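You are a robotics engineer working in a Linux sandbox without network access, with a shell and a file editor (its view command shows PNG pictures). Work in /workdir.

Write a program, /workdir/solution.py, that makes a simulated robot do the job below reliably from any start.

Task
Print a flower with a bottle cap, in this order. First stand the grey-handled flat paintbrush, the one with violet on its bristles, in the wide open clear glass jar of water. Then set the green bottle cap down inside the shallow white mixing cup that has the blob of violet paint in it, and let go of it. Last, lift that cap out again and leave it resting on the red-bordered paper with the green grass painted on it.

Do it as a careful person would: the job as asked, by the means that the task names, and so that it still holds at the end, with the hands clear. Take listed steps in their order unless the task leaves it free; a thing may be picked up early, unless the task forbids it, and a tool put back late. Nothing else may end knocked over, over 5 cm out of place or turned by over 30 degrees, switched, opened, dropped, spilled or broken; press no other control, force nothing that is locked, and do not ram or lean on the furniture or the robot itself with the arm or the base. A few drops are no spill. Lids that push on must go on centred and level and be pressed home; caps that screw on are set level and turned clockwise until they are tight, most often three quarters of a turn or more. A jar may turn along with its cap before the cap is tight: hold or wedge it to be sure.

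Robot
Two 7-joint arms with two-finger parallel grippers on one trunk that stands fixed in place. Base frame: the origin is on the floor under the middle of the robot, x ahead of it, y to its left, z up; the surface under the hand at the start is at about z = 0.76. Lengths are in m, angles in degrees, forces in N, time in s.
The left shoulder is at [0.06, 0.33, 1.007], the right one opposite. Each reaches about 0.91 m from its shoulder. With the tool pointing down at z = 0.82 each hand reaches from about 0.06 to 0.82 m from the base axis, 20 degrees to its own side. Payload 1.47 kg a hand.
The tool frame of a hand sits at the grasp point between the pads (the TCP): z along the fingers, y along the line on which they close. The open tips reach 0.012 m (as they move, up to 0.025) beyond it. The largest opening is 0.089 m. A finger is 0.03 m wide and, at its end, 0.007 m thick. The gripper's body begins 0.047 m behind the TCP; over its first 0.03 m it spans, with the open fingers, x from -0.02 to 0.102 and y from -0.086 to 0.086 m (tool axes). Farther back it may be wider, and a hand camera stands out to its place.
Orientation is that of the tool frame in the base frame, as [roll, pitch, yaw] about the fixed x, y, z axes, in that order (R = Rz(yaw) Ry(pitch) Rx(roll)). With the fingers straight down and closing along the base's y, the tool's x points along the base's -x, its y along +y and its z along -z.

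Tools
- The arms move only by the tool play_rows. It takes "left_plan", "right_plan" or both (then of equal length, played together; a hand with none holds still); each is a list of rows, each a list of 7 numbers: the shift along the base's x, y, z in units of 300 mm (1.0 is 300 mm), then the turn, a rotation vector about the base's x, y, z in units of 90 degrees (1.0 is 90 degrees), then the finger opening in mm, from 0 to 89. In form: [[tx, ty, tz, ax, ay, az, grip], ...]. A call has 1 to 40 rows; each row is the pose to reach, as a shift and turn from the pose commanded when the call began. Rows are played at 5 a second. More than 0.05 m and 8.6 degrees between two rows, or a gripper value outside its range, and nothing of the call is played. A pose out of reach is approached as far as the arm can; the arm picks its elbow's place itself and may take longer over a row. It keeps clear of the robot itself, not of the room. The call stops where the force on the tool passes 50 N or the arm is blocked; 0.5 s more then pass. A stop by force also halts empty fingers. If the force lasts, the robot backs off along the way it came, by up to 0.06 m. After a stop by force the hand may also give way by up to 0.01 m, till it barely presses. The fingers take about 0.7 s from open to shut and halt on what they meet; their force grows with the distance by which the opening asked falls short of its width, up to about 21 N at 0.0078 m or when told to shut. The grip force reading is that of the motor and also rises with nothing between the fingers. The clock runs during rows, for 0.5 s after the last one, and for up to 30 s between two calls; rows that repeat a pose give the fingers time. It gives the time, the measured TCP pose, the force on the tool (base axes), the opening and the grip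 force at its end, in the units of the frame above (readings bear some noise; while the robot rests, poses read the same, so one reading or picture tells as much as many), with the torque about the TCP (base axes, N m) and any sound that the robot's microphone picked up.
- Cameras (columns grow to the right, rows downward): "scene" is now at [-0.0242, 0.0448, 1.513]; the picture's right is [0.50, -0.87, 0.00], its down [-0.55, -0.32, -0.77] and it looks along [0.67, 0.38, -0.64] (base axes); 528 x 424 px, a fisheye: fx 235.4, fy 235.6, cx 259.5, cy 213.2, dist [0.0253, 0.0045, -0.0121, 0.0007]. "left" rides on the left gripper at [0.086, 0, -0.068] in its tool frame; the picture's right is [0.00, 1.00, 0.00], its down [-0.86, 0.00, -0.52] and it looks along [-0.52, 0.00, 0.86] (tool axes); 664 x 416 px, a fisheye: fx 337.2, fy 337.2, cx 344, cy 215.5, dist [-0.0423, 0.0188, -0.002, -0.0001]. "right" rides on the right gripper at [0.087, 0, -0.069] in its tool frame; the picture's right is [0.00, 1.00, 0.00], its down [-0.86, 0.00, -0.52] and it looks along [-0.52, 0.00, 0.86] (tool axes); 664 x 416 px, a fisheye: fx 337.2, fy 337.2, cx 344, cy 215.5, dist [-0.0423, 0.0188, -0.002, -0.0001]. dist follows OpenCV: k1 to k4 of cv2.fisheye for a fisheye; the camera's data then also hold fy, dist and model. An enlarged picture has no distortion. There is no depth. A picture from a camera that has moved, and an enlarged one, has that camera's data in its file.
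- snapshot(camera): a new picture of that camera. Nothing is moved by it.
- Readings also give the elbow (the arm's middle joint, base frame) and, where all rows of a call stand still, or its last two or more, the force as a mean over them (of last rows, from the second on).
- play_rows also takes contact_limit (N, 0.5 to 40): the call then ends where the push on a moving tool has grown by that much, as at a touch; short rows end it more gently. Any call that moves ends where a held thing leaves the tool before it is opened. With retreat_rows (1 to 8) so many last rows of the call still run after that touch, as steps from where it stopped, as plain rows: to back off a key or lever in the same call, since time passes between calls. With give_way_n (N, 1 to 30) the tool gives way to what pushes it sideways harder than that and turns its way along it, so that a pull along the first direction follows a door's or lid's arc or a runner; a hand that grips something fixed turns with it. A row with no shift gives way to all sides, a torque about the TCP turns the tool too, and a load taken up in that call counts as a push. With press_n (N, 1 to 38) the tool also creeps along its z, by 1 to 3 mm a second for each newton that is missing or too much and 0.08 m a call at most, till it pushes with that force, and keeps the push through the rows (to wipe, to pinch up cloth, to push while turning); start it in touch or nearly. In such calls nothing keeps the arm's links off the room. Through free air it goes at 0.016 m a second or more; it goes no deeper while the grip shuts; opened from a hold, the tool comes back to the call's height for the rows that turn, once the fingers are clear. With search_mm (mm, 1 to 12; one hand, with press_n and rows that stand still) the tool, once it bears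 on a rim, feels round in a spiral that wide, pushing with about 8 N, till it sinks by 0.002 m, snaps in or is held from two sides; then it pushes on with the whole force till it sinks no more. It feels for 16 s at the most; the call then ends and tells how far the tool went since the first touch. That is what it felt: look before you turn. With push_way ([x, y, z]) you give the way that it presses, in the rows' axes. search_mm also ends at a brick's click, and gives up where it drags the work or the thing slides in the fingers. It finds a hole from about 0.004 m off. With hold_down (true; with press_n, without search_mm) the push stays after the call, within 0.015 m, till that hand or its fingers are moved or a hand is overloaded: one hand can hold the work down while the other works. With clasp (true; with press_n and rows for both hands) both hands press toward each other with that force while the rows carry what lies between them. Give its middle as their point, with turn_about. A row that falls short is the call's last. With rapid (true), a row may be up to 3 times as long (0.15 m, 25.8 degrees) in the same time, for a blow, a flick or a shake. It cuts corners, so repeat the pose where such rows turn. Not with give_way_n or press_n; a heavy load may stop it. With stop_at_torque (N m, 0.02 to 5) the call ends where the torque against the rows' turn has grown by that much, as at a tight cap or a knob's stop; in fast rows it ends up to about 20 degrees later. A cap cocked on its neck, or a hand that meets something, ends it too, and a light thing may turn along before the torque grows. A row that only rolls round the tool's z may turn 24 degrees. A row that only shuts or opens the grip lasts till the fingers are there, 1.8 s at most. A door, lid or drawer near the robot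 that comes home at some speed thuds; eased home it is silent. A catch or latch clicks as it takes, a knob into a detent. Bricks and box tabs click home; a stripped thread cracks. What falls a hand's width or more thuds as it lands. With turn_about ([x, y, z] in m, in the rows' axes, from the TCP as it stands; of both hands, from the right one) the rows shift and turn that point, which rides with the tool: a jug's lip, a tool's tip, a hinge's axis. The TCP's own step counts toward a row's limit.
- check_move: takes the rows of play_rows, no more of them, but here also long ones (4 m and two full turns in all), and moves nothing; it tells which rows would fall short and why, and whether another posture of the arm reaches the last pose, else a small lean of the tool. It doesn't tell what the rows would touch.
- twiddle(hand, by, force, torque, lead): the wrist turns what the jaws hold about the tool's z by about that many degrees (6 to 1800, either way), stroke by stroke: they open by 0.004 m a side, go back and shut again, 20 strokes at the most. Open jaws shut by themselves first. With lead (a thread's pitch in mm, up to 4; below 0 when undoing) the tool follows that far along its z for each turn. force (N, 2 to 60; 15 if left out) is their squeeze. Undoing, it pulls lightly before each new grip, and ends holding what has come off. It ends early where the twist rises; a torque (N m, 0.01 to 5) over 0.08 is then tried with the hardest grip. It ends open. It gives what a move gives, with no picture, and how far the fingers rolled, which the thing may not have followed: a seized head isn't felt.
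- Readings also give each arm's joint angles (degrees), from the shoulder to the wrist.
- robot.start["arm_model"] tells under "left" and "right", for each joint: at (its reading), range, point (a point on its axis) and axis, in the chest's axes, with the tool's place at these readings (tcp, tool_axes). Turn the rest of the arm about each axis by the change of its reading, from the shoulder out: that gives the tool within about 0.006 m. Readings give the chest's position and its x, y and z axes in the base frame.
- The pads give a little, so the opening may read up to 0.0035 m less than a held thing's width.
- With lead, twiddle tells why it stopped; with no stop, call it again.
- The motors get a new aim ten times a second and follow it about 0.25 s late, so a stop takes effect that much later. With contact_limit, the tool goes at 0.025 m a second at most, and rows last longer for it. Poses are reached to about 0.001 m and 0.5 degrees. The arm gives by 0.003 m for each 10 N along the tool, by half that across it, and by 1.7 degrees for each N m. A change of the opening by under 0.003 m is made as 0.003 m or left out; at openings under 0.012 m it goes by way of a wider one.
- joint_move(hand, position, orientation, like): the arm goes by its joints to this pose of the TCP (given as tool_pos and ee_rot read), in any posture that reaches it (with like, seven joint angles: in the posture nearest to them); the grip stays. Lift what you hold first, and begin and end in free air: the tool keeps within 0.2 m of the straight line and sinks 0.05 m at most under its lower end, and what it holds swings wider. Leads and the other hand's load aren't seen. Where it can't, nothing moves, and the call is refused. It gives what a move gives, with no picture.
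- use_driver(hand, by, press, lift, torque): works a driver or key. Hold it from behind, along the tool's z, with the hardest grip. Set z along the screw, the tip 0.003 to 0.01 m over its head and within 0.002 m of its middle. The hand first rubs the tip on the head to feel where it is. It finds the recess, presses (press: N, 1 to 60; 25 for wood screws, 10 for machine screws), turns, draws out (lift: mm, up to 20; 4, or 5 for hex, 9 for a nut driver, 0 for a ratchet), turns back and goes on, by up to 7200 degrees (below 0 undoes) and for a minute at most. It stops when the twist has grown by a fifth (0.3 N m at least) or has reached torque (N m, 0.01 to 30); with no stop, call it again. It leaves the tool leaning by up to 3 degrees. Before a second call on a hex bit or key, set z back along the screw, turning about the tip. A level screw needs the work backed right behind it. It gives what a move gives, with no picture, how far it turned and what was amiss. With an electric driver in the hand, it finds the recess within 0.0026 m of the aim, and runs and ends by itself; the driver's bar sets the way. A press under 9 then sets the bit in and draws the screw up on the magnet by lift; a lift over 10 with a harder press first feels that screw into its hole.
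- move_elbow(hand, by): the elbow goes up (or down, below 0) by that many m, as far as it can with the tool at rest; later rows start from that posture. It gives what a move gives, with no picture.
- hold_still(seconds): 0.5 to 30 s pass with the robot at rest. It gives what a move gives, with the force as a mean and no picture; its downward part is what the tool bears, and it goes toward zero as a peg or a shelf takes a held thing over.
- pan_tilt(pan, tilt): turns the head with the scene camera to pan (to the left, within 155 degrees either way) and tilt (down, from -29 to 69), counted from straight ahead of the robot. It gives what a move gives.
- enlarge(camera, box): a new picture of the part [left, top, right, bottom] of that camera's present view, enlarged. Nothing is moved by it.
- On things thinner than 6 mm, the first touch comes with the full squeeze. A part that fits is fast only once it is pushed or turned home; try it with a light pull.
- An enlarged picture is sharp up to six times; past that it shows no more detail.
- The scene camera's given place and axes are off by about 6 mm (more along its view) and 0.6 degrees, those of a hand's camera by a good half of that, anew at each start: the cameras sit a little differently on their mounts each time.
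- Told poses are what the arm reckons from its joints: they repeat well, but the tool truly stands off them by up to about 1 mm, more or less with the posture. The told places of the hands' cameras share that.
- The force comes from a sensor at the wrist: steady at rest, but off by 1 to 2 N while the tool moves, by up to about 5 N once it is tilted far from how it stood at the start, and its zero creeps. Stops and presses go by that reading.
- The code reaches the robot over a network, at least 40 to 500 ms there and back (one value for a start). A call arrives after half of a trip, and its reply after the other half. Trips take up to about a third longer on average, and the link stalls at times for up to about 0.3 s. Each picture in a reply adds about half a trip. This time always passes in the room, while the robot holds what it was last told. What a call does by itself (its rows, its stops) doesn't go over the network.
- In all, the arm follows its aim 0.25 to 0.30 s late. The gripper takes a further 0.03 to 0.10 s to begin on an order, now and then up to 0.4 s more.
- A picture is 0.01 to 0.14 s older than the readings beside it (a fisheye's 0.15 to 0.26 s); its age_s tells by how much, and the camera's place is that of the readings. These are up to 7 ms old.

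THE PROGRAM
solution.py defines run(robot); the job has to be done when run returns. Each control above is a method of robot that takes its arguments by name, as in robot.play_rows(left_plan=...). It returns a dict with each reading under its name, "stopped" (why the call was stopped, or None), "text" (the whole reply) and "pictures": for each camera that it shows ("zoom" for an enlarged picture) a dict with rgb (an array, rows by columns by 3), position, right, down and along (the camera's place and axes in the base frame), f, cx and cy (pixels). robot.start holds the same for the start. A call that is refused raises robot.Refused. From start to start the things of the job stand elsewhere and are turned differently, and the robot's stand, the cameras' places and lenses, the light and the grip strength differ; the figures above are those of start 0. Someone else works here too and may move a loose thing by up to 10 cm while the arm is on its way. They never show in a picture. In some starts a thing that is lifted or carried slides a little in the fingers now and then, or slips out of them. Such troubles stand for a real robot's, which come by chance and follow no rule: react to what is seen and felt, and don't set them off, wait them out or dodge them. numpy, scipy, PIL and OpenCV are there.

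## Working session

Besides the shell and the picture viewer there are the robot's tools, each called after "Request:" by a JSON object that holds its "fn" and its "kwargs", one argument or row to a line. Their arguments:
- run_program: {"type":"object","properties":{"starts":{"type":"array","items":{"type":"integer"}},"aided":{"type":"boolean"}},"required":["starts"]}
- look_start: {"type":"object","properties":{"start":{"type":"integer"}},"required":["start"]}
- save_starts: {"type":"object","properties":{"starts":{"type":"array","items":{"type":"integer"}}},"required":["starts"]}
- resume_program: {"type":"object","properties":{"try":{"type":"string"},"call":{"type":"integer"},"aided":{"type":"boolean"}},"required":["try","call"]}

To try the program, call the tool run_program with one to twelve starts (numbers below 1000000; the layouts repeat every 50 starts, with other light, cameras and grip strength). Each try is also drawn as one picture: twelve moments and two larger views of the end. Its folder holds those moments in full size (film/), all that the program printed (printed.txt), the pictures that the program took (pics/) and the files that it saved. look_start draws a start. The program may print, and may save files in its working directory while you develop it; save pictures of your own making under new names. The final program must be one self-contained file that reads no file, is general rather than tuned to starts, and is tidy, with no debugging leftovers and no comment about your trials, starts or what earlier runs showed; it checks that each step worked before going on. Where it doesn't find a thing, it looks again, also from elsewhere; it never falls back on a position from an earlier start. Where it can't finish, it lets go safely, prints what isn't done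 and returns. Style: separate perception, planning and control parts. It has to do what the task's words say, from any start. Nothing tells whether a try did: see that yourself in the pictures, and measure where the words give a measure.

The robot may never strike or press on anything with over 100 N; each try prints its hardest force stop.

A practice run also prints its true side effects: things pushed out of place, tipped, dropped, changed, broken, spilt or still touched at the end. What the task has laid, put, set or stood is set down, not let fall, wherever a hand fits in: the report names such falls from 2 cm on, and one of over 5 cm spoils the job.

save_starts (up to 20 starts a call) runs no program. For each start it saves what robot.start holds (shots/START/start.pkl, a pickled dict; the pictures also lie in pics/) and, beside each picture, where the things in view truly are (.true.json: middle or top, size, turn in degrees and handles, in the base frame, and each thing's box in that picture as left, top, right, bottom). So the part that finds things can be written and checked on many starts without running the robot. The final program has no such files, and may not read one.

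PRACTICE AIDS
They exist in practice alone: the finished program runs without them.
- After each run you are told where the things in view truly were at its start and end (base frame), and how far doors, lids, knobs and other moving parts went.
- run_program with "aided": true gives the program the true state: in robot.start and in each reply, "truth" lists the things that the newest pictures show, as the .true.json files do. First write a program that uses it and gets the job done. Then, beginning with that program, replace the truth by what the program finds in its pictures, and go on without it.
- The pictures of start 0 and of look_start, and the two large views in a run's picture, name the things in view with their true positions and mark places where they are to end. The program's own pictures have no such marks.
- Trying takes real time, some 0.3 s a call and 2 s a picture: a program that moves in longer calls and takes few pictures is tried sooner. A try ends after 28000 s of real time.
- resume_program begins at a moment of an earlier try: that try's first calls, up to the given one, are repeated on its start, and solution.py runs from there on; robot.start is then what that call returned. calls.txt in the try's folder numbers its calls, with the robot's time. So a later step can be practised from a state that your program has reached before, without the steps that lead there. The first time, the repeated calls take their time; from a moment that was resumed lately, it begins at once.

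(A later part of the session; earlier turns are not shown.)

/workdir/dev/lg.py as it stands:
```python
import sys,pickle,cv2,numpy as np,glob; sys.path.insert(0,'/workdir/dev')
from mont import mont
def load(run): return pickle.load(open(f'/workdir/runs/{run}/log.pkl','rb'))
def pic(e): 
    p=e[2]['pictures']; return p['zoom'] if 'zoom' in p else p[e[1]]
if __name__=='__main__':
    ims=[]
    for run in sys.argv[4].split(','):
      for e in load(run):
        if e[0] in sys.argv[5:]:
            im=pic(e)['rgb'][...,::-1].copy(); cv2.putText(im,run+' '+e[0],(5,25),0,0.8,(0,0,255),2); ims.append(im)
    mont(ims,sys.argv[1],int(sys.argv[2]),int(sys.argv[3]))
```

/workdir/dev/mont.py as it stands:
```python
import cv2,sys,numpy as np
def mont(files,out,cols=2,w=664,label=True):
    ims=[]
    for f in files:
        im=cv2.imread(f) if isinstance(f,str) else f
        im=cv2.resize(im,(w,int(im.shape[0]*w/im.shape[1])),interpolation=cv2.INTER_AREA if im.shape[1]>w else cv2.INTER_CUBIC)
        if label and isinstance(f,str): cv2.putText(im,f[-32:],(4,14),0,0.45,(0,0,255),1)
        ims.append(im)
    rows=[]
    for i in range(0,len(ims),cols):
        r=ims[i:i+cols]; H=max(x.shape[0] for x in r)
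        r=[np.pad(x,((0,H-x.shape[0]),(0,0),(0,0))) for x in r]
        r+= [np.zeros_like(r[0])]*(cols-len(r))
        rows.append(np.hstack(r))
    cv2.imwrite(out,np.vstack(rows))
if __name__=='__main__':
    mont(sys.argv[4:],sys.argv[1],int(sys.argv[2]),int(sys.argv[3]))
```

View /workdir/view/a.png

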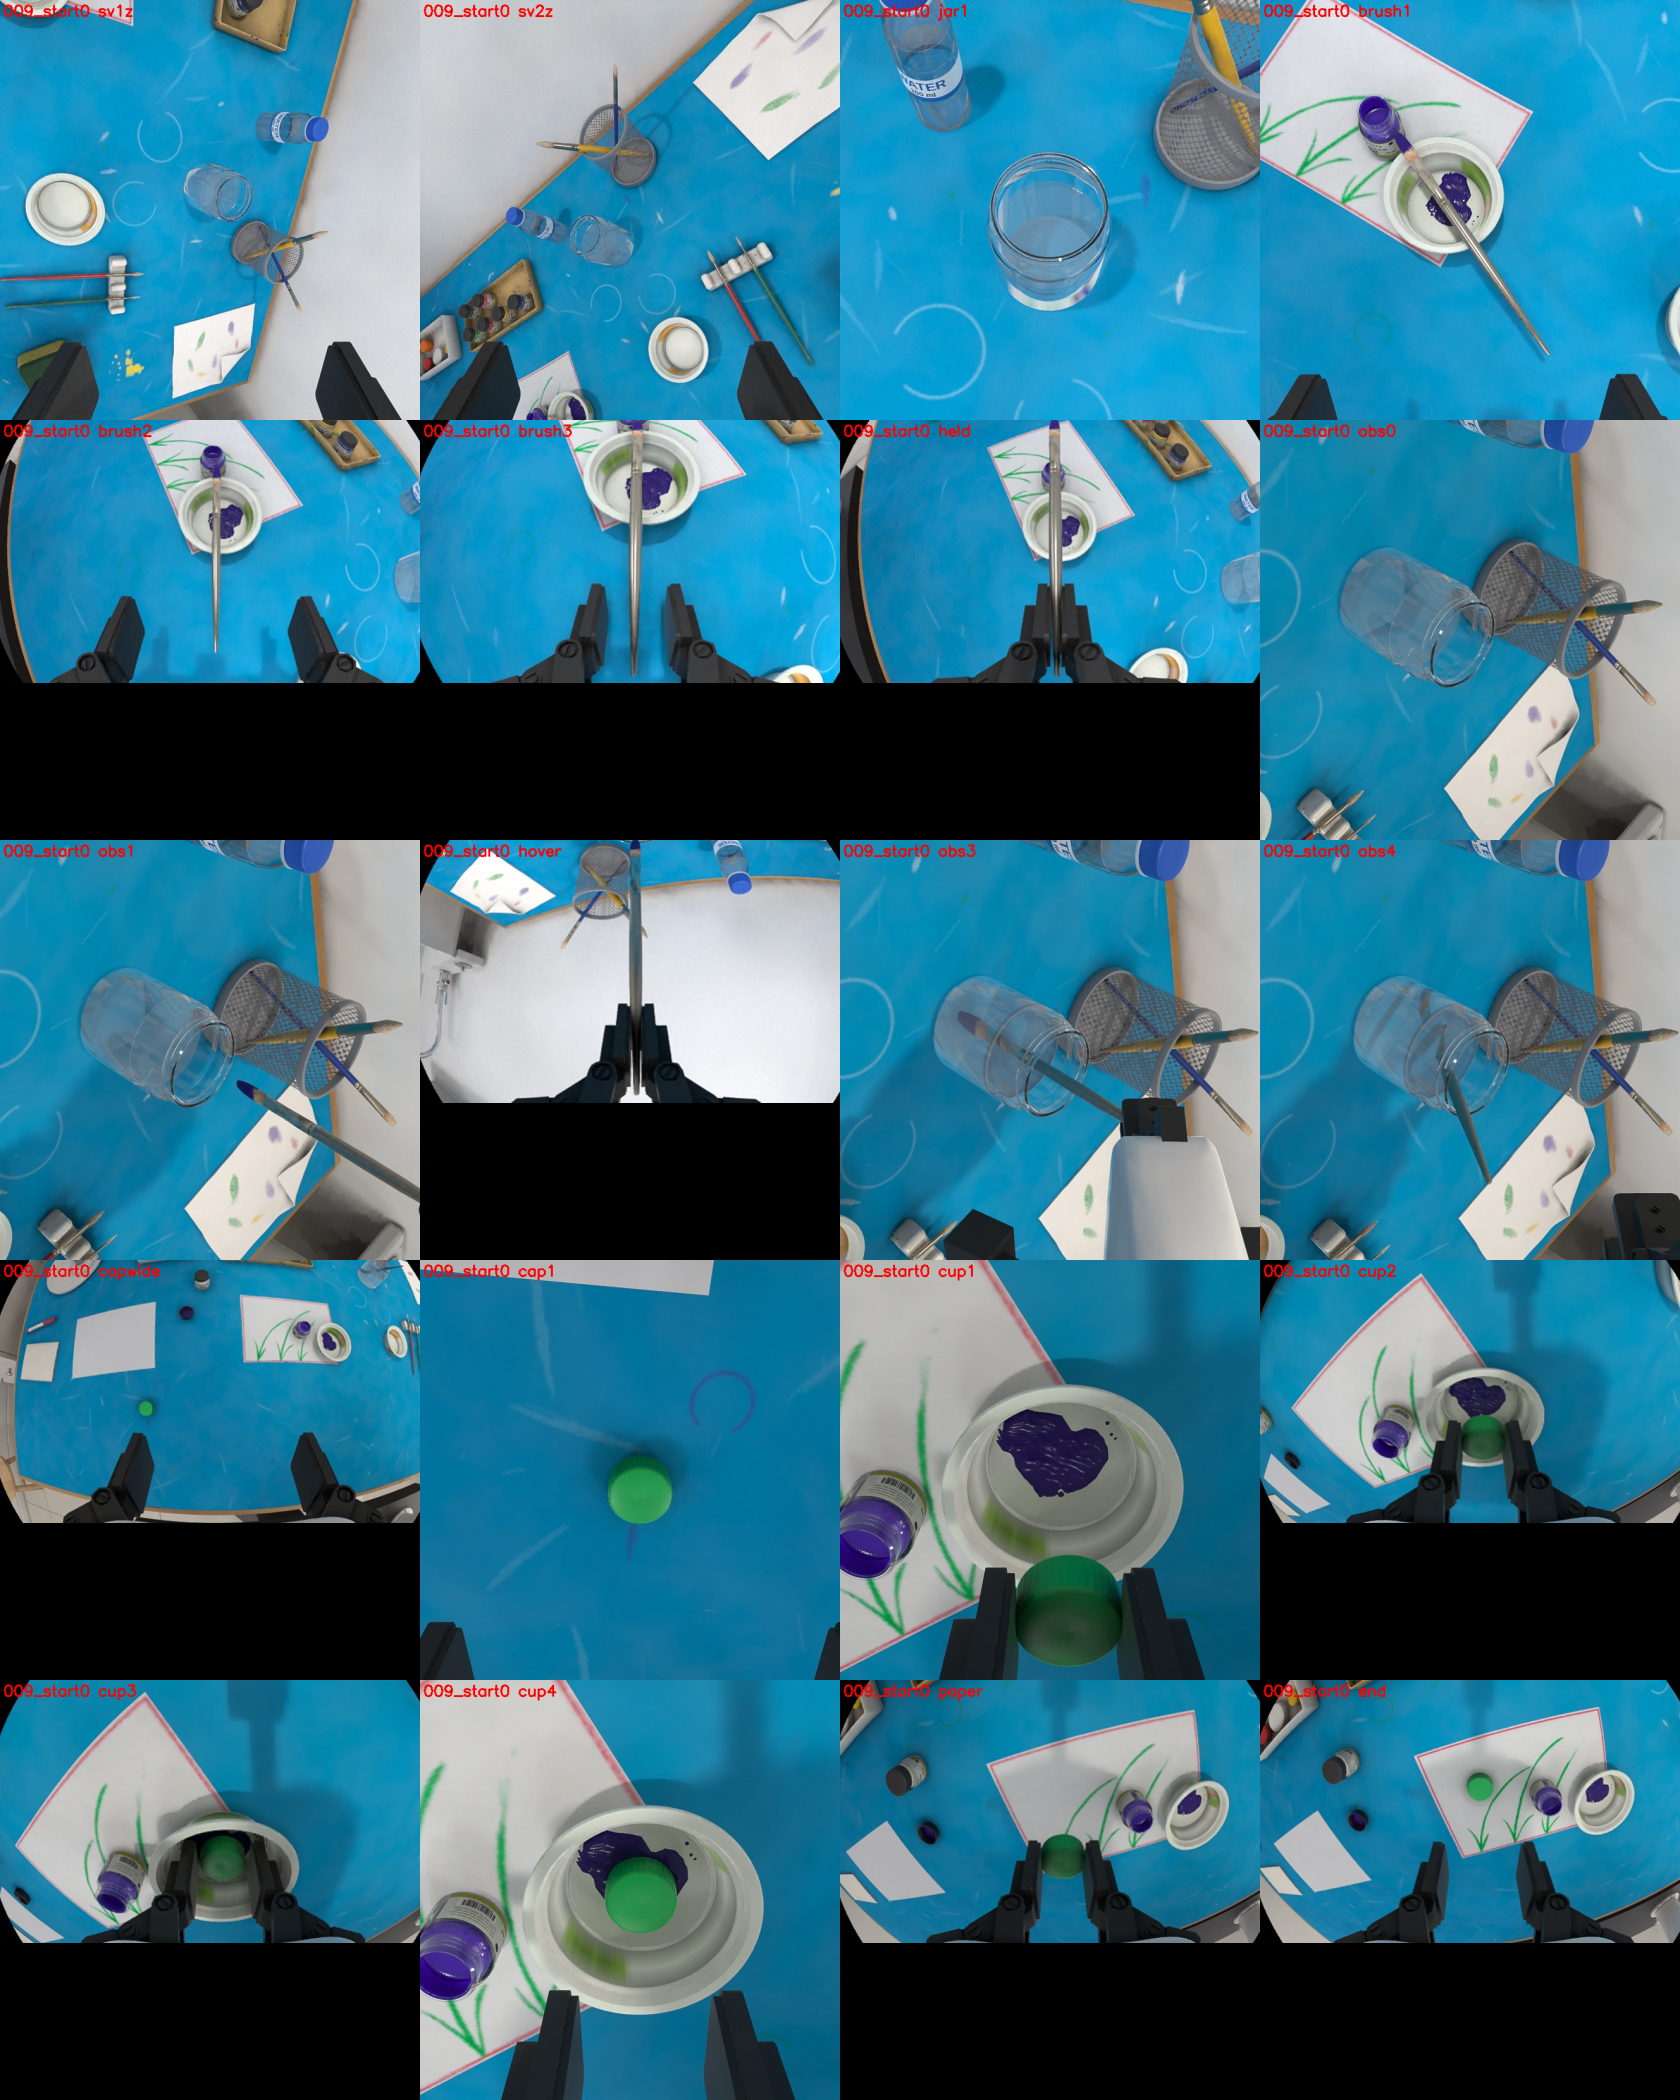

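Request:
{"fn": "run_program", "kwargs": {
  "starts": [1,2,3,4,5,6,7,9,14,16,22,23],
  "aided": true
}}

```text
start 1: the program ran to its end; ended at 85 s after 61 calls; force stops 0; side effects: none; picture: runs/010_start1/film.png
truly, at the start (base frame, m): wide flat paintbrush middle [0.513, -0.021, 0.794], turned 66.0 degrees; water jar middle [0.757, -0.345, 0.804], turned -149.0 degrees; bottle cap middle [0.391, 0.46, 0.766], turned -170.0 degrees; mixing cup middle [0.533, 0.013, 0.775], turned -90.0 degrees; grass painting middle [0.561, 0.1, 0.76], its own corners [[0.487, 0.203, 0.76], [0.49, -0.008, 0.76], [0.638, -0.004, 0.76], [0.637, 0.205, 0.76]], 100% lying open; spare mixing cup middle [0.56, -0.205, 0.775], turned -50.0 degrees; violet paint jar middle [0.555, 0.083, 0.779], turned -98.0 degrees
truly, at the end (base frame, m): wide flat paintbrush middle [0.773, -0.355, 0.845], turned 143.0 degrees; water jar middle [0.757, -0.345, 0.804], turned -149.0 degrees; bottle cap middle [0.581, 0.15, 0.767], turned 148.0 degrees; mixing cup middle [0.533, 0.013, 0.775], turned -90.0 degrees; grass painting middle [0.561, 0.1, 0.76], its own corners [[0.487, 0.203, 0.76], [0.49, -0.008, 0.76], [0.638, -0.004, 0.76], [0.637, 0.205, 0.76]], 100% lying open; violet paint jar middle [0.555, 0.083, 0.779], turned -98.0 degrees; paint jar lid middle [0.665, 0.285, 0.794], turned -80.0 degrees; white paint jar middle [0.665, 0.285, 0.779], turned -80.0 degrees; paint jar lid middle [0.763, 0.155, 0.796], turned -104.0 degrees; paint jar lid middle [0.59, 0.315, 0.765], turned -70.0 degrees; paint jar lid middle [0.763, 0.105, 0.796], turned -70.0 degrees; paint jar lid middle [0.763, 0.205, 0.796], turned -82.0 degrees; red paint jar middle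 [0.763, 0.155, 0.781], turned -104.0 degrees; yellow paint jar middle [0.763, 0.105, 0.781], turned -70.0 degrees; green paint jar middle [0.763, 0.205, 0.781], turned -82.0 degrees; paint jar lid middle [0.763, 0.055, 0.796], turned -95.0 degrees
truly, parts that move: desk fan speed dial turns from 0 (shut) to 120 (open) degrees: 0 at the start, 0 to 0 on the way, 0 at the end

start 2: the program ran to its end; ended at 73 s after 61 calls; force stops 0; side effects: none; picture: runs/010_start2/film.png
truly, at the start (base frame, m): wide flat paintbrush middle [0.563, -0.071, 0.794], turned 65.0 degrees; water jar middle [0.758, -0.116, 0.804], turned -14.0 degrees; bottle cap middle [0.564, 0.176, 0.766], turned -163.0 degrees; mixing cup middle [0.581, -0.037, 0.776], turned -90.0 degrees; grass painting middle [0.611, 0.049, 0.76], its own corners [[0.537, 0.153, 0.76], [0.54, -0.058, 0.76], [0.688, -0.055, 0.76], [0.687, 0.155, 0.76]], 100% lying open; violet paint jar middle [0.605, 0.033, 0.779], turned -98.0 degrees; paint jar lid middle [0.64, 0.265, 0.765], turned -70.0 degrees; paint jar lid middle [0.715, 0.235, 0.794], turned -80.0 degrees; white paint jar middle [0.715, 0.235, 0.779], turned -80.0 degrees; blank drawing sheet middle [0.595, 0.435, 0.76], its own corners [[0.514, 0.534, 0.76], [0.529, 0.325, 0.76], [0.676, 0.335, 0.76], [0.662, 0.545, 0.76]], 100% lying open; spare mixing cup middle [0.61, -0.255, 0.775], turned -50.0 degrees
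truly, at the end (base frame, m): wide flat paintbrush middle [0.739, -0.113, 0.844], turned -9.0 degrees; water jar middle [0.758, -0.116, 0.804], turned -14.0 degrees; bottle cap middle [0.631, 0.099, 0.767], turned -165.0 degrees; mixing cup middle [0.581, -0.037, 0.775], turned -91.0 degrees; grass painting middle [0.611, 0.049, 0.76], its own corners [[0.537, 0.153, 0.76], [0.54, -0.058, 0.76], [0.688, -0.055, 0.76], [0.687, 0.155, 0.76]], 100% lying open; violet paint jar middle [0.605, 0.033, 0.779], turned -98.0 degrees; paint jar lid middle [0.715, 0.235, 0.794], turned -80.0 degrees; white paint jar middle [0.715, 0.235, 0.779], turned -80.0 degrees; paint jar lid middle [0.813, 0.105, 0.796], turned -104.0 degrees; paint jar lid middle [0.813, 0.055, 0.796], turned -70.0 degrees; paint jar lid middle [0.64, 0.265, 0.765], turned -70.0 degrees; paint jar lid middle [0.813, 0.155, 0.796], turned -82.0 degrees; red paint jar middle [0.813, 0.105, 0.781], turned -104.0 degrees; yellow paint jar middle [0.813, 0.055, 0.781], turned -70.0 degrees; green paint jar middle [0.813, 0.155, 0.781], turned -82.0 degrees; paint jar lid middle [0.813, 0.005, 0.796], turned -95.0 degrees
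truly, parts that move: spare paint drawer slides from 0 (shut) to 320 (open) mm: 0 at the start, 0 to 0 on the way, 0 at the end

start 3: the program crashed; ended at 43 s after 36 calls; force stops 0; side effects: none; picture: runs/010_start3/film.png
truly, at the start (base frame, m): wide flat paintbrush middle [0.563, -0.021, 0.794], turned 66.0 degrees; water jar middle [0.737, -0.085, 0.804], turned 136.0 degrees; bottle cap middle [0.731, 0.353, 0.766], turned -117.0 degrees; mixing cup middle [0.583, 0.013, 0.775], turned -90.0 degrees; grass painting middle [0.611, 0.099, 0.76], its own corners [[0.537, 0.203, 0.76], [0.54, -0.008, 0.76], [0.688, -0.005, 0.76], [0.687, 0.205, 0.76]], 100% lying open; violet paint jar middle [0.605, 0.083, 0.779], turned -98.0 degrees
truly, at the end (base frame, m): wide flat paintbrush middle [0.756, -0.09, 0.845], turned 175.0 degrees; water jar middle [0.737, -0.085, 0.804], turned 136.0 degrees; bottle cap middle [0.731, 0.353, 0.766], turned -117.0 degrees; mixing cup middle [0.582, 0.013, 0.775], turned -90.0 degrees; grass painting middle [0.611, 0.099, 0.76], its own corners [[0.537, 0.203, 0.76], [0.54, -0.008, 0.76], [0.688, -0.005, 0.76], [0.687, 0.205, 0.76]], 100% lying open; paint jar lid middle [0.715, 0.285, 0.794], turned -80.0 degrees; white paint jar middle [0.715, 0.285, 0.779], turned -80.0 degrees; wide bottle cap middle [0.828, 0.368, 0.768], turned -50.0 degrees; small bottle cap middle [0.828, 0.321, 0.769], turned -10.0 degrees; paint jar lid middle [0.64, 0.315, 0.765], turned -70.0 degrees; bottle cap middle [0.828, 0.415, 0.768], turned -90.0 degrees; cap tub middle [0.85, 0.37, 0.775], turned -90.0 degrees; paint jar lid middle [0.813, 0.205, 0.796], turned -82.0 degrees; bottle cap middle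 [0.874, 0.411, 0.77], turned 30.0 degrees; green paint jar middle [0.813, 0.205, 0.781], turned -82.0 degrees; paint jar lid middle [0.867, 0.205, 0.796], turned -78.0 degrees
truly, parts that move: spare paint drawer slides from 0 (shut) to 320 (open) mm: 0 at the start, 0 to 0 on the way, 0 at the end
Traceback (most recent call last):
  File "solution.py", line 185, in run
    try: brush(b); cap(b)
                   ~~~^^^
  File "solution.py", line 159, in cap
    b.travel('left',np.array([c[0],c[1],0.88]),R); b.zoom('left',c,0.08,'cap1')
    ~~~~~~~~^^^^^^^^^^^^^^^^^^^^^^^^^^^^^^^^^^^^^
  File "solution.py", line 94, in travel
    return s.rep('jm',h,p,R,s.r.joint_move(hand=h,position=[float(x) for x in p],orientation=Rot.from_matrix(R).as_euler('xyz',degrees=True).tolist(),like=q.tolist()))
                            ~~~~~~~~~~~~~~^^^^^^^^^^^^^^^^^^^^^^^^^^^^^^^^^^^^^^^^^^^^^^^^^^^^^^^^^^^^^^^^^^^^^^^^^^^^^^^^^^^^^^^^^^^^^^^^^^^^^^^^^^^^^^^^^^^^^^^^^^^^
Refused: it found no way there; nothing moved

start 4: the program ran to its end; ended at 93 s after 61 calls; force stops 0; side effects: none; picture: runs/010_start4/film.png
truly, at the start (base frame, m): wide flat paintbrush middle [0.563, -0.121, 0.794], turned 66.0 degrees; water jar middle [0.801, -0.203, 0.804], turned -61.0 degrees; bottle cap middle [0.491, 0.154, 0.766], turned -91.0 degrees; mixing cup middle [0.583, -0.087, 0.775], turned -90.0 degrees; grass painting middle [0.611, 0.0, 0.76], its own corners [[0.537, 0.103, 0.76], [0.54, -0.108, 0.76], [0.688, -0.104, 0.76], [0.687, 0.105, 0.76]], 100% lying open; violet paint jar middle [0.605, -0.017, 0.779], turned -98.0 degrees; spare mixing cup middle [0.61, -0.305, 0.775], turned -50.0 degrees; paint jar lid middle [0.64, 0.215,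 0.765], turned -70.0 degrees
truly, at the end (base frame, m): wide flat paintbrush middle [0.782, -0.199, 0.844], turned -13.0 degrees; water jar middle [0.801, -0.203, 0.804], turned -61.0 degrees; bottle cap middle [0.631, 0.052, 0.767], turned -95.0 degrees; mixing cup middle [0.584, -0.086, 0.775], turned -90.0 degrees; grass painting middle [0.611, 0.0, 0.76], its own corners [[0.537, 0.103, 0.76], [0.54, -0.108, 0.76], [0.688, -0.104, 0.76], [0.687, 0.105, 0.76]], 100% lying open; violet paint jar middle [0.605, -0.017, 0.779], turned -98.0 degrees; paint jar lid middle [0.715, 0.185, 0.794], turned -80.0 degrees; white paint jar middle [0.715, 0.185, 0.779], turned -80.0 degrees; paint jar lid middle [0.813, 0.055, 0.796], turned -104.0 degrees; paint jar lid middle [0.813, 0.005, 0.796], turned -70.0 degrees; paint jar lid middle [0.64, 0.215, 0.765], turned -70.0 degrees; paint jar lid middle [0.813, 0.105, 0.796], turned -82.0 degrees; red paint jar middle [0.813, 0.055, 0.781], turned -104.0 degrees; yellow paint jar middle [0.813, 0.005, 0.781], turned -70.0 degrees; green paint jar middle [0.813, 0.105, 0.781], turned -82.0 degrees; paint jar lid middle [0.813, -0.045, 0.796], turned -95.0 degrees

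start 5: the program crashed; ended at 39 s after 34 calls; force stops 0; side effects: none; picture: runs/010_start5/film.png
truly, at the start (base frame, m): wide flat paintbrush middle [0.513, -0.121, 0.794], turned 66.0 degrees; water jar middle [0.772, -0.29, 0.804], turned 98.0 degrees; bottle cap middle [0.331, 0.269, 0.766], turned 141.0 degrees; mixing cup middle [0.533, -0.087, 0.775], turned -90.0 degrees; grass painting middle [0.561, -0.001, 0.76], its own corners [[0.487, 0.103, 0.76], [0.49, -0.108, 0.76], [0.638, -0.105, 0.76], [0.637, 0.105, 0.76]], 100% lying open; violet paint jar middle [0.555, -0.017, 0.779], turned -98.0 degrees
truly, at the end (base frame, m): wide flat paintbrush middle [0.789, -0.299, 0.845], turned 144.0 degrees; water jar middle [0.772, -0.29, 0.804], turned 98.0 degrees; bottle cap middle [0.331, 0.269, 0.766], turned 141.0 degrees; mixing cup middle [0.532, -0.087, 0.775], turned -90.0 degrees; grass painting middle [0.561, -0.001, 0.76], its own corners [[0.487, 0.103, 0.76], [0.49, -0.108, 0.76], [0.638, -0.105, 0.76], [0.637, 0.105, 0.76]], 100% lying open; spare mixing cup middle [0.56, -0.305, 0.775], turned -50.0 degrees; round paintbrush middle [0.572, -0.4, 0.771], turned 0.0 degrees; blank drawing sheet middle [0.545, 0.385, 0.76], its own corners [[0.464, 0.484, 0.76], [0.479, 0.275, 0.76], [0.626, 0.285, 0.76], [0.612, 0.495, 0.76]], 100% lying open; fine liner brush middle [0.57, -0.44, 0.77], turned 0.0 degrees; paint jar lid middle [0.59, 0.215, 0.765], turned -70.0 degrees; brush rest middle [0.625, -0.42, 0.77], turned -90.0 degrees; paint jar lid middle [0.665, 0.185, 0.794], turned -80.0 degrees; sponge middle [0.53, -0.56, 0.776]; white paint jar middle [0.665, 0.185, 0.779], turned -80.0 degrees; desk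 fan vanes middle [0.793, 0.537, 1.025], turned to 0.0 degrees (shut 0.0, open 180.0); bottle cap middle [0.778, 0.315, 0.768], turned -90.0 degrees
truly, parts that move: desk fan vanes turns from 0 (shut) to 180 (open) degrees: 0 at the start, 0 to 0 on the way, 0 at the end
Traceback (most recent call last):
  File "solution.py", line 185, in run
    try: brush(b); cap(b)
                   ~~~^^^
  File "solution.py", line 159, in cap
    b.travel('left',np.array([c[0],c[1],0.88]),R); b.zoom('left',c,0.08,'cap1')
    ~~~~~~~~^^^^^^^^^^^^^^^^^^^^^^^^^^^^^^^^^^^^^
  File "solution.py", line 94, in travel
    return s.rep('jm',h,p,R,s.r.joint_move(hand=h,position=[float(x) for x in p],orientation=Rot.from_matrix(R).as_euler('xyz',degrees=True).tolist(),like=q.tolist()))
                            ~~~~~~~~~~~~~~^^^^^^^^^^^^^^^^^^^^^^^^^^^^^^^^^^^^^^^^^^^^^^^^^^^^^^^^^^^^^^^^^^^^^^^^^^^^^^^^^^^^^^^^^^^^^^^^^^^^^^^^^^^^^^^^^^^^^^^^^^^^
Refused: it found no way there; nothing moved

start 6: the program crashed; ended at 29 s after 21 calls; force stops 0; side effects: brush flat is still touched; picture: runs/010_start6/film.png
truly, at the start (base frame, m): wide flat paintbrush middle [0.513, -0.021, 0.794], turned 66.0 degrees; water jar middle [0.757, -0.285, 0.804], turned 152.0 degrees; bottle cap middle [0.438, 0.517, 0.766], turned 155.0 degrees; mixing cup middle [0.533, 0.013, 0.775], turned -90.0 degrees; grass painting middle [0.561, 0.1, 0.76], its own corners [[0.487, 0.203, 0.76], [0.49, -0.008, 0.76], [0.638, -0.004, 0.76], [0.637, 0.205, 0.76]], 100% lying open; violet paint jar middle [0.555, 0.083, 0.779], turned -98.0 degrees; paint jar lid middle [0.59, 0.315, 0.765], turned -70.0 degrees; spare mixing cup middle [0.56, -0.205, 0.775], turned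 -50.0 degrees; paint jar lid middle [0.665, 0.285, 0.794], turned -80.0 degrees; white paint jar middle [0.665, 0.285, 0.779], turned -80.0 degrees; round paintbrush middle [0.572, -0.3, 0.771], turned 0.0 degrees; blank drawing sheet middle [0.545, 0.485, 0.76], its own corners [[0.464, 0.585, 0.76], [0.479, 0.375, 0.76], [0.626, 0.385, 0.76], [0.611, 0.595, 0.76]], 100% lying open
truly, at the end (base frame, m): wide flat paintbrush middle [0.514, -0.022, 0.894], turned 65.0 degrees; water jar middle [0.757, -0.285, 0.804], turned 152.0 degrees; bottle cap middle [0.438, 0.517, 0.766], turned 155.0 degrees; mixing cup middle [0.533, 0.013, 0.775], turned -90.0 degrees; grass painting middle [0.561, 0.1, 0.76], its own corners [[0.487, 0.203, 0.76], [0.49, -0.008, 0.76], [0.638, -0.004, 0.76], [0.637, 0.205, 0.76]], 100% lying open; spare mixing cup middle [0.56, -0.205, 0.775], turned -50.0 degrees; violet paint jar middle [0.555, 0.083, 0.779], turned -98.0 degrees; round paintbrush middle [0.572, -0.3, 0.771], turned 0.0 degrees; water bottle cap middle [0.85, -0.07, 0.867], turned -90.0 degrees; fine liner brush middle [0.571, -0.34, 0.77], turned 0.0 degrees; brush rest middle [0.625, -0.32, 0.77], turned -90.0 degrees; paint jar lid middle [0.763, 0.055, 0.796], turned -95.0 degrees; blue paint jar middle [0.763, 0.055, 0.781], turned -95.0 degrees; small water bottle middle [0.85, -0.07, 0.816], turned -90.0 degrees; paint jar lid middle [0.763, 0.105, 0.796], turned -70.0 degrees; yellow paint jar middle [0.763, 0.105, 0.781], turned -70.0 degrees
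Traceback (most recent call last):
  File "solution.py", line 185, in run
    try: brush(b); cap(b)
         ~~~~~^^^
  File "solution.py", line 144, in brush
    b.travel('right',top-R@tip,R); b.zoom('left',[j[0],j[1],0.86],0.12,'obs1');
    ~~~~~~~~^^^^^^^^^^^^^^^^^^^^^
  File "solution.py", line 94, in travel
    return s.rep('jm',h,p,R,s.r.joint_move(hand=h,position=[float(x) for x in p],orientation=Rot.from_matrix(R).as_euler('xyz',degrees=True).tolist(),like=q.tolist()))
                            ~~~~~~~~~~~~~~^^^^^^^^^^^^^^^^^^^^^^^^^^^^^^^^^^^^^^^^^^^^^^^^^^^^^^^^^^^^^^^^^^^^^^^^^^^^^^^^^^^^^^^^^^^^^^^^^^^^^^^^^^^^^^^^^^^^^^^^^^^^
Refused: it found no way there; nothing moved

start 7: the program crashed; ended at 30 s after 21 calls; force stops 0; side effects: brush flat is still touched; picture: runs/010_start7/film.png
truly, at the start (base frame, m): wide flat paintbrush middle [0.563, -0.021, 0.794], turned 66.0 degrees; water jar middle [0.814, -0.345, 0.804], turned -95.0 degrees; bottle cap middle [0.479, 0.101, 0.766], turned 120.0 degrees; mixing cup middle [0.583, 0.013, 0.775], turned -90.0 degrees; grass painting middle [0.611, 0.099, 0.76], its own corners [[0.537, 0.203, 0.76], [0.54, -0.008, 0.76], [0.688, -0.005, 0.76], [0.687, 0.205, 0.76]], 100% lying open; violet paint jar middle [0.605, 0.083, 0.779], turned -98.0 degrees; spare mixing cup middle [0.61, -0.205, 0.775], turned -50.0 degrees
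truly, at the end (base frame, m): wide flat paintbrush middle [0.562, -0.022, 0.895], turned 65.0 degrees; water jar middle [0.814, -0.345, 0.804], turned -95.0 degrees; bottle cap middle [0.479, 0.101, 0.766], turned 120.0 degrees; mixing cup middle [0.582, 0.013, 0.775], turned -90.0 degrees; grass painting middle [0.611, 0.099, 0.76], its own corners [[0.537, 0.203, 0.76], [0.54, -0.008, 0.76], [0.688, -0.005, 0.76], [0.687, 0.205, 0.76]], 100% lying open; spare mixing cup middle [0.61, -0.205, 0.775], turned -50.0 degrees; violet paint jar middle [0.605, 0.083, 0.779], turned -98.0 degrees; round paintbrush middle [0.622, -0.3, 0.771], turned 0.0 degrees; water bottle cap middle [0.9, -0.07, 0.867], turned -90.0 degrees; fine liner brush middle [0.62, -0.34, 0.77], turned 0.0 degrees; brush rest middle [0.675, -0.32, 0.77], turned -90.0 degrees; paint jar lid middle [0.813, 0.055, 0.796], turned -95.0 degrees; small water bottle middle [0.9, -0.07, 0.816], turned -90.0 degrees; thick round paintbrush middle [0.912, -0.241, 0.843], turned 87.0 degrees; spare paint drawer middle [0.453, -0.28, 0.656], slid to 0.0 (shut 0.0, open 0.32); blue paint jar middle [0.813, 0.055, 0.781], turned -95.0 degrees
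truly, parts that move: spare paint drawer slides from 0 (shut) to 320 (open) mm: 0 at the start, 0 to 0 on the way, 0 at the end
Traceback (most recent call last):
  File "solution.py", line 185, in run
    try: brush(b); cap(b)
         ~~~~~^^^
  File "solution.py", line 144, in brush
    b.travel('right',top-R@tip,R); b.zoom('left',[j[0],j[1],0.86],0.12,'obs1');
    ~~~~~~~~^^^^^^^^^^^^^^^^^^^^^
  File "solution.py", line 94, in travel
    return s.rep('jm',h,p,R,s.r.joint_move(hand=h,position=[float(x) for x in p],orientation=Rot.from_matrix(R).as_euler('xyz',degrees=True).tolist(),like=q.tolist()))
                            ~~~~~~~~~~~~~~^^^^^^^^^^^^^^^^^^^^^^^^^^^^^^^^^^^^^^^^^^^^^^^^^^^^^^^^^^^^^^^^^^^^^^^^^^^^^^^^^^^^^^^^^^^^^^^^^^^^^^^^^^^^^^^^^^^^^^^^^^^^
Refused: it found no way there; nothing moved

start 9: the program ran to its end; ended at 79 s after 61 calls; force stops 0; side effects: none; picture: runs/010_start9/film.png
truly, at the start (base frame, m): wide flat paintbrush middle [0.613, -0.071, 0.794], turned 66.0 degrees; water jar middle [0.842, -0.313, 0.804], turned 97.0 degrees; bottle cap middle [0.481, 0.063, 0.766], turned -61.0 degrees; mixing cup middle [0.633, -0.037, 0.775], turned -90.0 degrees; grass painting middle [0.661, 0.049, 0.76], its own corners [[0.587, 0.153, 0.76], [0.59, -0.058, 0.76], [0.738, -0.055, 0.76], [0.737, 0.155, 0.76]], 100% lying open; violet paint jar middle [0.655, 0.033, 0.779], turned -98.0 degrees
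truly, at the end (base frame, m): wide flat paintbrush middle [0.823, -0.311, 0.845], turned -11.0 degrees; water jar middle [0.842, -0.313, 0.804], turned 97.0 degrees; bottle cap middle [0.681, 0.098, 0.767], turned -49.0 degrees; mixing cup middle [0.632, -0.036, 0.775], turned -90.0 degrees; grass painting middle [0.661, 0.05, 0.76], its own corners [[0.587, 0.153, 0.76], [0.591, -0.058, 0.76], [0.738, -0.054, 0.76], [0.737, 0.155, 0.76]], 100% lying open; violet paint jar middle [0.655, 0.033, 0.779], turned -98.0 degrees; paint jar lid middle [0.765, 0.235, 0.794], turned -80.0 degrees; white paint jar middle [0.765, 0.235, 0.779], turned -80.0 degrees; paint jar lid middle [0.863, 0.105, 0.796], turned -104.0 degrees; paint jar lid middle [0.863, 0.055, 0.796], turned -70.0 degrees; paint jar lid middle [0.69, 0.265, 0.765], turned -70.0 degrees; paint jar lid middle [0.863, 0.155, 0.796], turned -82.0 degrees; red paint jar middle [0.863, 0.105, 0.781], turned -104.0 degrees; yellow paint jar middle [0.863, 0.055, 0.781], turned -70.0 degrees; green paint jar middle [0.863, 0.155, 0.781], turned -82.0 degrees; paint jar lid middle [0.863, 0.005, 0.796], turned -95.0 degrees
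truly, parts that move: spare paint drawer slides from 0 (shut) to 320 (open) mm: 0 at the start, 0 to 0 on the way, 0 at the end; pen drawer slides from 0 (shut) to 320 (open) mm: 0 at the start, 0 to 0 on the way, 0 at the end

start 14: the program ran to its end; ended at 74 s after 61 calls; force stops 0; side effects: none; picture: runs/010_start14/film.png
truly, at the start (base frame, m): wide flat paintbrush middle [0.513, -0.071, 0.794], turned 65.0 degrees; water jar middle [0.712, -0.091, 0.804], turned 109.0 degrees; bottle cap middle [0.467, 0.058, 0.766], turned 115.0 degrees; mixing cup middle [0.532, -0.037, 0.775], turned -90.0 degrees; grass painting middle [0.561, 0.05, 0.76], its own corners [[0.487, 0.153, 0.76], [0.49, -0.058, 0.76], [0.638, -0.054, 0.76], [0.637, 0.155, 0.76]], 100% lying open; violet paint jar middle [0.555, 0.033, 0.779], turned -98.0 degrees; paint jar lid middle [0.59, 0.265, 0.765], turned -70.0 degrees; paint jar lid middle [0.665, 0.235, 0.794], turned -80.0 degrees; white paint jar middle [0.665, 0.235, 0.779], turned -80.0 degrees; spare mixing cup middle [0.56, -0.255, 0.775], turned -50.0 degrees; paint jar lid middle [0.763, 0.155, 0.796], turned -82.0 degrees; paint jar lid middle [0.763, 0.105, 0.796], turned -104.0 degrees; blank drawing sheet middle [0.545, 0.435, 0.76], its own corners [[0.464, 0.535, 0.76], [0.479, 0.325, 0.76], [0.626, 0.335, 0.76], [0.611, 0.545, 0.76]], 100% lying open; paint jar lid middle [0.763, 0.055, 0.796], turned -70.0 degrees; green paint jar middle [0.763, 0.155, 0.781], turned -82.0 degrees; red paint jar middle [0.763, 0.105, 0.781], turned -104.0 degrees
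truly, at the end (base frame, m): wide flat paintbrush middle [0.731, -0.097, 0.845], turned 170.0 degrees; water jar middle [0.712, -0.091, 0.804], turned 109.0 degrees; bottle cap middle [0.581, 0.1, 0.767], turned 125.0 degrees; mixing cup middle [0.533, -0.036, 0.775], turned -91.0 degrees; grass painting middle [0.561, 0.051, 0.76], its own corners [[0.488, 0.154, 0.76], [0.491, -0.057, 0.76], [0.638, -0.053, 0.76], [0.638, 0.156, 0.76]], 100% lying open; violet paint jar middle [0.556, 0.034, 0.779], turned -98.0 degrees; paint jar lid middle [0.665, 0.235, 0.794], turned -80.0 degrees; white paint jar middle [0.665, 0.235, 0.779], turned -80.0 degrees; paint jar lid middle [0.763, 0.105, 0.796], turned -104.0 degrees; paint jar lid middle [0.763, 0.055, 0.796], turned -70.0 degrees; paint jar lid middle [0.59, 0.265, 0.765], turned -70.0 degrees; paint jar lid middle [0.763, 0.155, 0.796], turned -82.0 degrees; red paint jar middle [0.763, 0.105, 0.781], turned -104.0 degrees; yellow paint jar middle [0.763, 0.055, 0.781], turned -70.0 degrees; green paint jar middle [0.763, 0.155, 0.781], turned -82.0 degrees; paint jar lid middle [0.763, 0.005, 0.796], turned -95.0 degrees

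start 16: the program ran to its end; ended at 81 s after 61 calls; force stops 0; side effects: none; picture: runs/010_start16/film.png
truly, at the start (base frame, m): wide flat paintbrush middle [0.563, -0.121, 0.794], turned 66.0 degrees; water jar middle [0.792, -0.445, 0.804], turned 14.0 degrees; bottle cap middle [0.391, 0.153, 0.766], turned 50.0 degrees; mixing cup middle [0.583, -0.087, 0.775], turned -90.0 degrees; grass painting middle [0.611, -0.001, 0.76], its own corners [[0.537, 0.103, 0.76], [0.54, -0.108, 0.76], [0.688, -0.105, 0.76], [0.687, 0.105, 0.76]], 100% lying open; violet paint jar middle [0.605, -0.017, 0.779], turned -98.0 degrees
truly, at the end (base frame, m): water jar middle [0.792, -0.445, 0.804], turned 14.0 degrees; bottle cap middle [0.631, 0.049, 0.767], turned 52.0 degrees; mixing cup middle [0.582, -0.087, 0.775], turned -92.0 degrees; grass painting middle [0.611, 0.0, 0.76], its own corners [[0.538, 0.103, 0.76], [0.54, -0.107, 0.76], [0.688, -0.104, 0.76], [0.688, 0.105, 0.76]], 100% lying open; violet paint jar middle [0.605, -0.017, 0.779], turned -98.0 degrees; paint jar lid middle [0.715, 0.185, 0.794], turned -80.0 degrees; white paint jar middle [0.715, 0.185, 0.779], turned -80.0 degrees; paint jar lid middle [0.813, 0.055, 0.796], turned -104.0 degrees; paint jar lid middle [0.813, 0.005, 0.796], turned -70.0 degrees; paint jar lid middle [0.64, 0.215, 0.765], turned -70.0 degrees; paint jar lid middle [0.813, 0.105, 0.796], turned -82.0 degrees; red paint jar middle [0.813, 0.055, 0.781], turned -104.0 degrees; yellow paint jar middle [0.813, 0.005, 0.781], turned -70.0 degrees; green paint jar middle [0.813, 0.105, 0.781], turned -82.0 degrees; paint jar lid middle [0.813, -0.045, 0.796], turned -95.0 degrees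; blue paint jar middle [0.813, -0.045, 0.781], turned -95.0 degrees
truly, parts that move: pen drawer slides from 0 (shut) to 320 (open) mm: 0 at the start, 0 to 0 on the way, 0 at the end

start 22: the program crashed; ended at 57 s after 36 calls; force stops 0; side effects: none; picture: runs/010_start22/film.png
truly, at the start (base frame, m): wide flat paintbrush middle [0.513, -0.121, 0.794], turned 66.0 degrees; water jar middle [0.938, -0.252, 0.804], turned 171.0 degrees; bottle cap middle [0.71, 0.353, 0.766], turned -36.0 degrees; mixing cup middle [0.533, -0.087, 0.775], turned -90.0 degrees; grass painting middle [0.561, -0.001, 0.76], its own corners [[0.487, 0.103, 0.76], [0.49, -0.108, 0.76], [0.638, -0.105, 0.76], [0.637, 0.105, 0.76]], 100% lying open; paint jar lid middle [0.59, 0.215, 0.765], turned -70.0 degrees; violet paint jar middle [0.555, -0.017, 0.779], turned -98.0 degrees
truly, at the end (base frame, m): wide flat paintbrush middle [0.921, -0.242, 0.845], turned -26.0 degrees; water jar middle [0.938, -0.252, 0.804], turned 171.0 degrees; bottle cap middle [0.71, 0.353, 0.766], turned -36.0 degrees; mixing cup middle [0.532, -0.087, 0.775], turned -90.0 degrees; grass painting middle [0.561, -0.001, 0.76], its own corners [[0.487, 0.103, 0.76], [0.49, -0.108, 0.76], [0.638, -0.105, 0.76], [0.637, 0.105, 0.76]], 100% lying open; bottle cap middle [0.778, 0.315, 0.768], turned -90.0 degrees; wide bottle cap middle [0.778, 0.268, 0.768], turned -50.0 degrees; bottle cap middle [0.824, 0.311, 0.77], turned 30.0 degrees; cap tub middle [0.8, 0.27, 0.775], turned -90.0 degrees; small bottle cap middle [0.778, 0.221, 0.769], turned -10.0 degrees; desk fan speed dial middle [0.779, 0.512, 0.807], turned to 0.0 degrees (shut 0.0, open 120.0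); paint jar lid middle [0.665, 0.185, 0.794], turned -80.0 degrees; white paint jar middle [0.665, 0.185, 0.779], turned -80.0 degrees; blank drawing sheet middle [0.545, 0.385, 0.76], its own corners [[0.464, 0.484, 0.76], [0.479, 0.275, 0.76], [0.626, 0.285, 0.76], [0.612, 0.495, 0.76]], 100% lying open; paint jar lid middle [0.59, 0.215, 0.765], turned -70.0 degrees; desk fan middle [0.812, 0.574, 0.959], turned -28.0 degrees
truly, parts that move: desk fan speed dial turns from 0 (shut) to 120 (open) degrees: 0 at the start, 0 to 0 on the way, 0 at the end
Traceback (most recent call last):
  File "solution.py", line 185, in run
    try: brush(b); cap(b)
                   ~~~^^^
  File "solution.py", line 159, in cap
    b.travel('left',np.array([c[0],c[1],0.88]),R); b.zoom('left',c,0.08,'cap1')
    ~~~~~~~~^^^^^^^^^^^^^^^^^^^^^^^^^^^^^^^^^^^^^
  File "solution.py", line 94, in travel
    return s.rep('jm',h,p,R,s.r.joint_move(hand=h,position=[float(x) for x in p],orientation=Rot.from_matrix(R).as_euler('xyz',degrees=True).tolist(),like=q.tolist()))
                            ~~~~~~~~~~~~~~^^^^^^^^^^^^^^^^^^^^^^^^^^^^^^^^^^^^^^^^^^^^^^^^^^^^^^^^^^^^^^^^^^^^^^^^^^^^^^^^^^^^^^^^^^^^^^^^^^^^^^^^^^^^^^^^^^^^^^^^^^^^
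Refused: it found no way there; nothing moved

start 23: the program ran to its end; ended at 96 s after 61 calls; force stops 0; side effects: none; picture: runs/010_start23/film.png
truly, at the start (base frame, m): wide flat paintbrush middle [0.513, -0.121, 0.794], turned 66.0 degrees; water jar middle [0.942, -0.229, 0.804], turned -19.0 degrees; bottle cap middle [0.514, 0.142, 0.766], turned 113.0 degrees; mixing cup middle [0.533, -0.087, 0.775], turned -90.0 degrees; grass painting middle [0.561, -0.001, 0.76], its own corners [[0.487, 0.103, 0.76], [0.49, -0.108, 0.76], [0.638, -0.105, 0.76], [0.637, 0.105, 0.76]], 100% lying open; spare mixing cup middle [0.56, -0.305, 0.775], turned -50.0 degrees; violet paint jar middle [0.555, -0.017, 0.779], turned -98.0 degrees; round paintbrush middle [0.572, -0.4, 0.771], turned 0.0 degrees; paint jar lid middle [0.59, 0.215, 0.765], turned -70.0 degrees; fine liner brush middle [0.57, -0.44, 0.77], turned 0.0 degrees; paint jar lid middle [0.665, 0.185, 0.794], turned -80.0 degrees; brush rest middle [0.625, -0.42, 0.77], turned -90.0 degrees; white paint jar middle [0.665, 0.185, 0.779], turned -80.0 degrees
truly, at the end (base frame, m): wide flat paintbrush middle [0.924, -0.222, 0.845], turned -18.0 degrees; water jar middle [0.942, -0.229, 0.804], turned -19.0 degrees; bottle cap middle [0.582, 0.05, 0.767], turned 108.0 degrees; mixing cup middle [0.535, -0.083, 0.775], turned -90.0 degrees; grass painting middle [0.561, -0.001, 0.76], its own corners [[0.487, 0.103, 0.76], [0.49, -0.108, 0.76], [0.638, -0.105, 0.76], [0.637, 0.105, 0.76]], 100% lying open; violet paint jar middle [0.555, -0.017, 0.779], turned -98.0 degrees; paint jar lid middle [0.665, 0.185, 0.794], turned -80.0 degrees; white paint jar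 middle [0.665, 0.185, 0.779], turned -80.0 degrees; paint jar lid middle [0.763, 0.055, 0.796], turned -104.0 degrees; paint jar lid middle [0.763, 0.005, 0.796], turned -70.0 degrees; paint jar lid middle [0.59, 0.215, 0.765], turned -70.0 degrees; paint jar lid middle [0.763, 0.105, 0.796], turned -82.0 degrees; red paint jar middle [0.763, 0.055, 0.781], turned -104.0 degrees; yellow paint jar middle [0.763, 0.005, 0.781], turned -70.0 degrees; green paint jar middle [0.763, 0.105, 0.781], turned -82.0 degrees; paint jar lid middle [0.763, -0.045, 0.796], turned -95.0 degrees
```

```bash
cd /workdir; for d in runs/010_start*; do echo "== $d"; grep -E "LOST|in tool|insert|sound|heard|\* (water jar|mixing|grass|violet|thick|narrow|spare)" $d/log.txt | cut -c1-150; done
```

```text
== runs/010_start1
insert (np.float64(-31.2410774119537), 38) 1.8273188133881177
brush centre in tool [0.0436 0.0014 0.0507] expected [0.0435 0.     0.0515]
== runs/010_start14
insert (np.float64(-9.871700217900713), 38) 1.7843833843891477
brush centre in tool [ 0.0431 -0.0009  0.0517] expected [0.0435 0.     0.0515]
== runs/010_start16
insert (np.float64(-38.91666388847943), 45) 1.7548810677482998
brush centre in tool [0.0447 0.0007 0.052 ] expected [0.0435 0.     0.0515]
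== runs/010_start2
insert (np.float64(-12.970594958060136), 45) 1.7810558658078346
brush centre in tool [0.0455 0.0007 0.0519] expected [0.0435 0.     0.0515]
== runs/010_start22
insert (np.float64(-24.91754996314667), 58) 2.344592904033438
brush centre in tool [0.045  0.0001 0.0534] expected [0.0435 0.     0.0515]
== runs/010_start23
insert (np.float64(-23.461412422035913), 58) 2.371559923030338
brush centre in tool [0.0425 0.0002 0.0508] expected [0.0435 0.     0.0515]
      * mixing cup [0.534, -0.086, 0.775] -90.0 0 [0.76, 0.79]
      * mixing cup [0.535, -0.083, 0.775] -90.0 0 [0.76, 0.79]
== runs/010_start3
insert (np.float64(-10.110946259956098), 38) 1.7746807828924982
brush centre in tool [ 0.0437 -0.0019  0.0526] expected [0.0435 0.     0.0515]
== runs/010_start4
insert (np.float64(-20.250743949358068), 45) 1.7539775469771155
brush centre in tool [ 0.0457 -0.0003  0.0533] expected [0.0435 0.     0.0515]
== runs/010_start5
insert (np.float64(-26.77628163618212), 38) 1.7921296114494187
brush centre in tool [0.0439 0.001  0.0513] expected [0.0435 0.     0.0515]
== runs/010_start6
insert (np.float64(-26.30597328997069), 38) 1.8200771692167532
== runs/010_start7
insert (np.float64(-31.131079709901556), 45) 1.809949321885579
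== runs/010_start9
insert (np.float64(-28.76118483237711), 45) 1.753513574399466
brush centre in tool [0.0417 0.0002 0.0515] expected [0.0435 0.     0.0515]
```

```bash
cd /workdir; for s in 6 7; do tail -n 9 runs/010_start$s/log.txt | cut -c1-150; done; echo; grep -B7 -A3 "mixing cup" runs/010_start23/log.txt | cut -c1-170; grep -h "\* bottle" runs/010_start{1,2,4,9,14,16,23}/log.txt | awk '{print $8}' | sort | uniq -c;  grep -h " go " runs/010_*/log.txt | awk '/stopped/{print $3}' | sort | uniq -c
python3 dev/lg.py view/a.png 2 760 010_start22,010_start3 cap1 capwide; python3 dev/lg.py view/b.png 4 400 010_start22,010_start1,010_start14 jar1 obs1 obs3 obs4
```

```text
22.5 go r [ 0.486 -0.082  0.9  ] err [-0.1  0.1 -0.1] 0.2 q [  24   -2    1  140   82   28 -112] F [0.2, 0.1, 0.5] o 0.0068 27.8  
      * wide flat paintbrush [0.514, -0.021, 0.894] 65.0 1 [0.888, 0.9]
   snap held
insert (np.float64(-26.30597328997069), 38) 1.8200771692167532
   view cost 3.42 0.0
   want [ 30.  14.   5. 104.  32.  18.  65.]
27.9 jm l [ 0.629 -0.06   1.066] err [0.8 0.3 0.1] 0.3 q [ 34  14   1 103  34  18  64] F [0.2, -0.7, 0.1] o 0.0888 0.1  
   zoom obs0
   want [   9.   27.   -3.   83.  -29.   41. -130.]
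24.2 go r [ 0.536 -0.082  0.9  ] err [-0.6 -0.   0.7] 0.4 q [  16    6    5  131   77   31 -111] F [-0.3, -0.8, -0.5] o 0.0068 23.7  
      * wide flat paintbrush [0.562, -0.022, 0.895] 65.0 0 [0.891, 0.899]
   snap held
insert (np.float64(-31.131079709901556), 45) 1.809949321885579
   view cost 2.9 0.0
   want [20. 30. 18. 88. 52. 11.  9.]
29.0 jm l [ 0.694 -0.097  1.042] err [ 0.1 -1.1 -0.2] 0.3 q [22 30 16 88 54 12  9] F [-0.1, 0.3, 0.0] o 0.0887 0.2  
   zoom obs0
   want [   8.   31.   -6.   80.  -37.   37. -121.]

   zoom cup1
67.7 go l [ 0.532 -0.087  0.825] err [-0.4  0.5 -0.1] 0.2 q [35 40  9 85 -6 56  4] F [-0.3, -0.1, -0.2] o 0.0276 27.7  
      * bottle cap [0.533, -0.086, 0.801] 94.0 0 [0.794, 0.807]
   snap cup2
71.6 go l [ 0.532 -0.087  0.783] err [0.5 0.3 9.6] 0.2 q [35 43  8 86 -7 52  4] F [-0.3, -0.5, 0.7] o 0.0276 27.7 stopped in row 13 (left hand): the force on the tool cha
      * bottle cap [0.533, -0.085, 0.769] 94.0 0 [0.762, 0.775]
73.3 go l [ 0.532 -0.087  0.793] err [ 0.  -0.1 -0.5] 0.0 q [35 43  8 86 -7 52  4] F [0.0, -0.2, -0.3] o 0.0325 0.1  
      * mixing cup [0.534, -0.086, 0.775] -90.0 0 [0.76, 0.79]
   snap cup3
75.6 go l [ 0.532 -0.087  0.87 ] err [-0.5 -0.3  0.7] 0.3 q [35 36  9 83 -6 61  4] F [-0.2, 0.1, -0.2] o 0.0325 0.0  
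   zoom cup4
77.6 go l [ 0.534 -0.084  0.825] err [ 0.4  0.5 -0.5] 0.4 q [35 40  8 84 -7 56  4] F [-0.1, 0.0, 0.0] o 0.0325 0.0  
80.8 go l [ 0.534 -0.084  0.793] err [-0.2 -0.5  0.3] 0.5 q [34 43  9 86 -7 52  3] F [0.1, 0.1, 0.1] o 0.0325 0.0  
      * bottle cap [0.535, -0.082, 0.769] 95.0 0 [0.762, 0.775]
      * mixing cup [0.535, -0.083, 0.775] -90.0 0 [0.76, 0.79]
82.7 go l [ 0.534 -0.084  0.793] err [0.1 0.  0.2] 0.0 q [34 42  9 86 -7 52  3] F [0.1, 0.1, 0.2] o 0.0276 28.0  
84.8 go l [ 0.534 -0.084  0.86 ] err [0.3 0.7 0.1] 0.2 q [34 37  9 83 -6 60  3] F [-0.1, -0.3, -0.1] o 0.0276 28.0  
      * bottle cap [0.535, -0.082, 0.836] 95.0 0 [0.829, 0.842]
     53 0
      5 1
     14 l
      9 r
```

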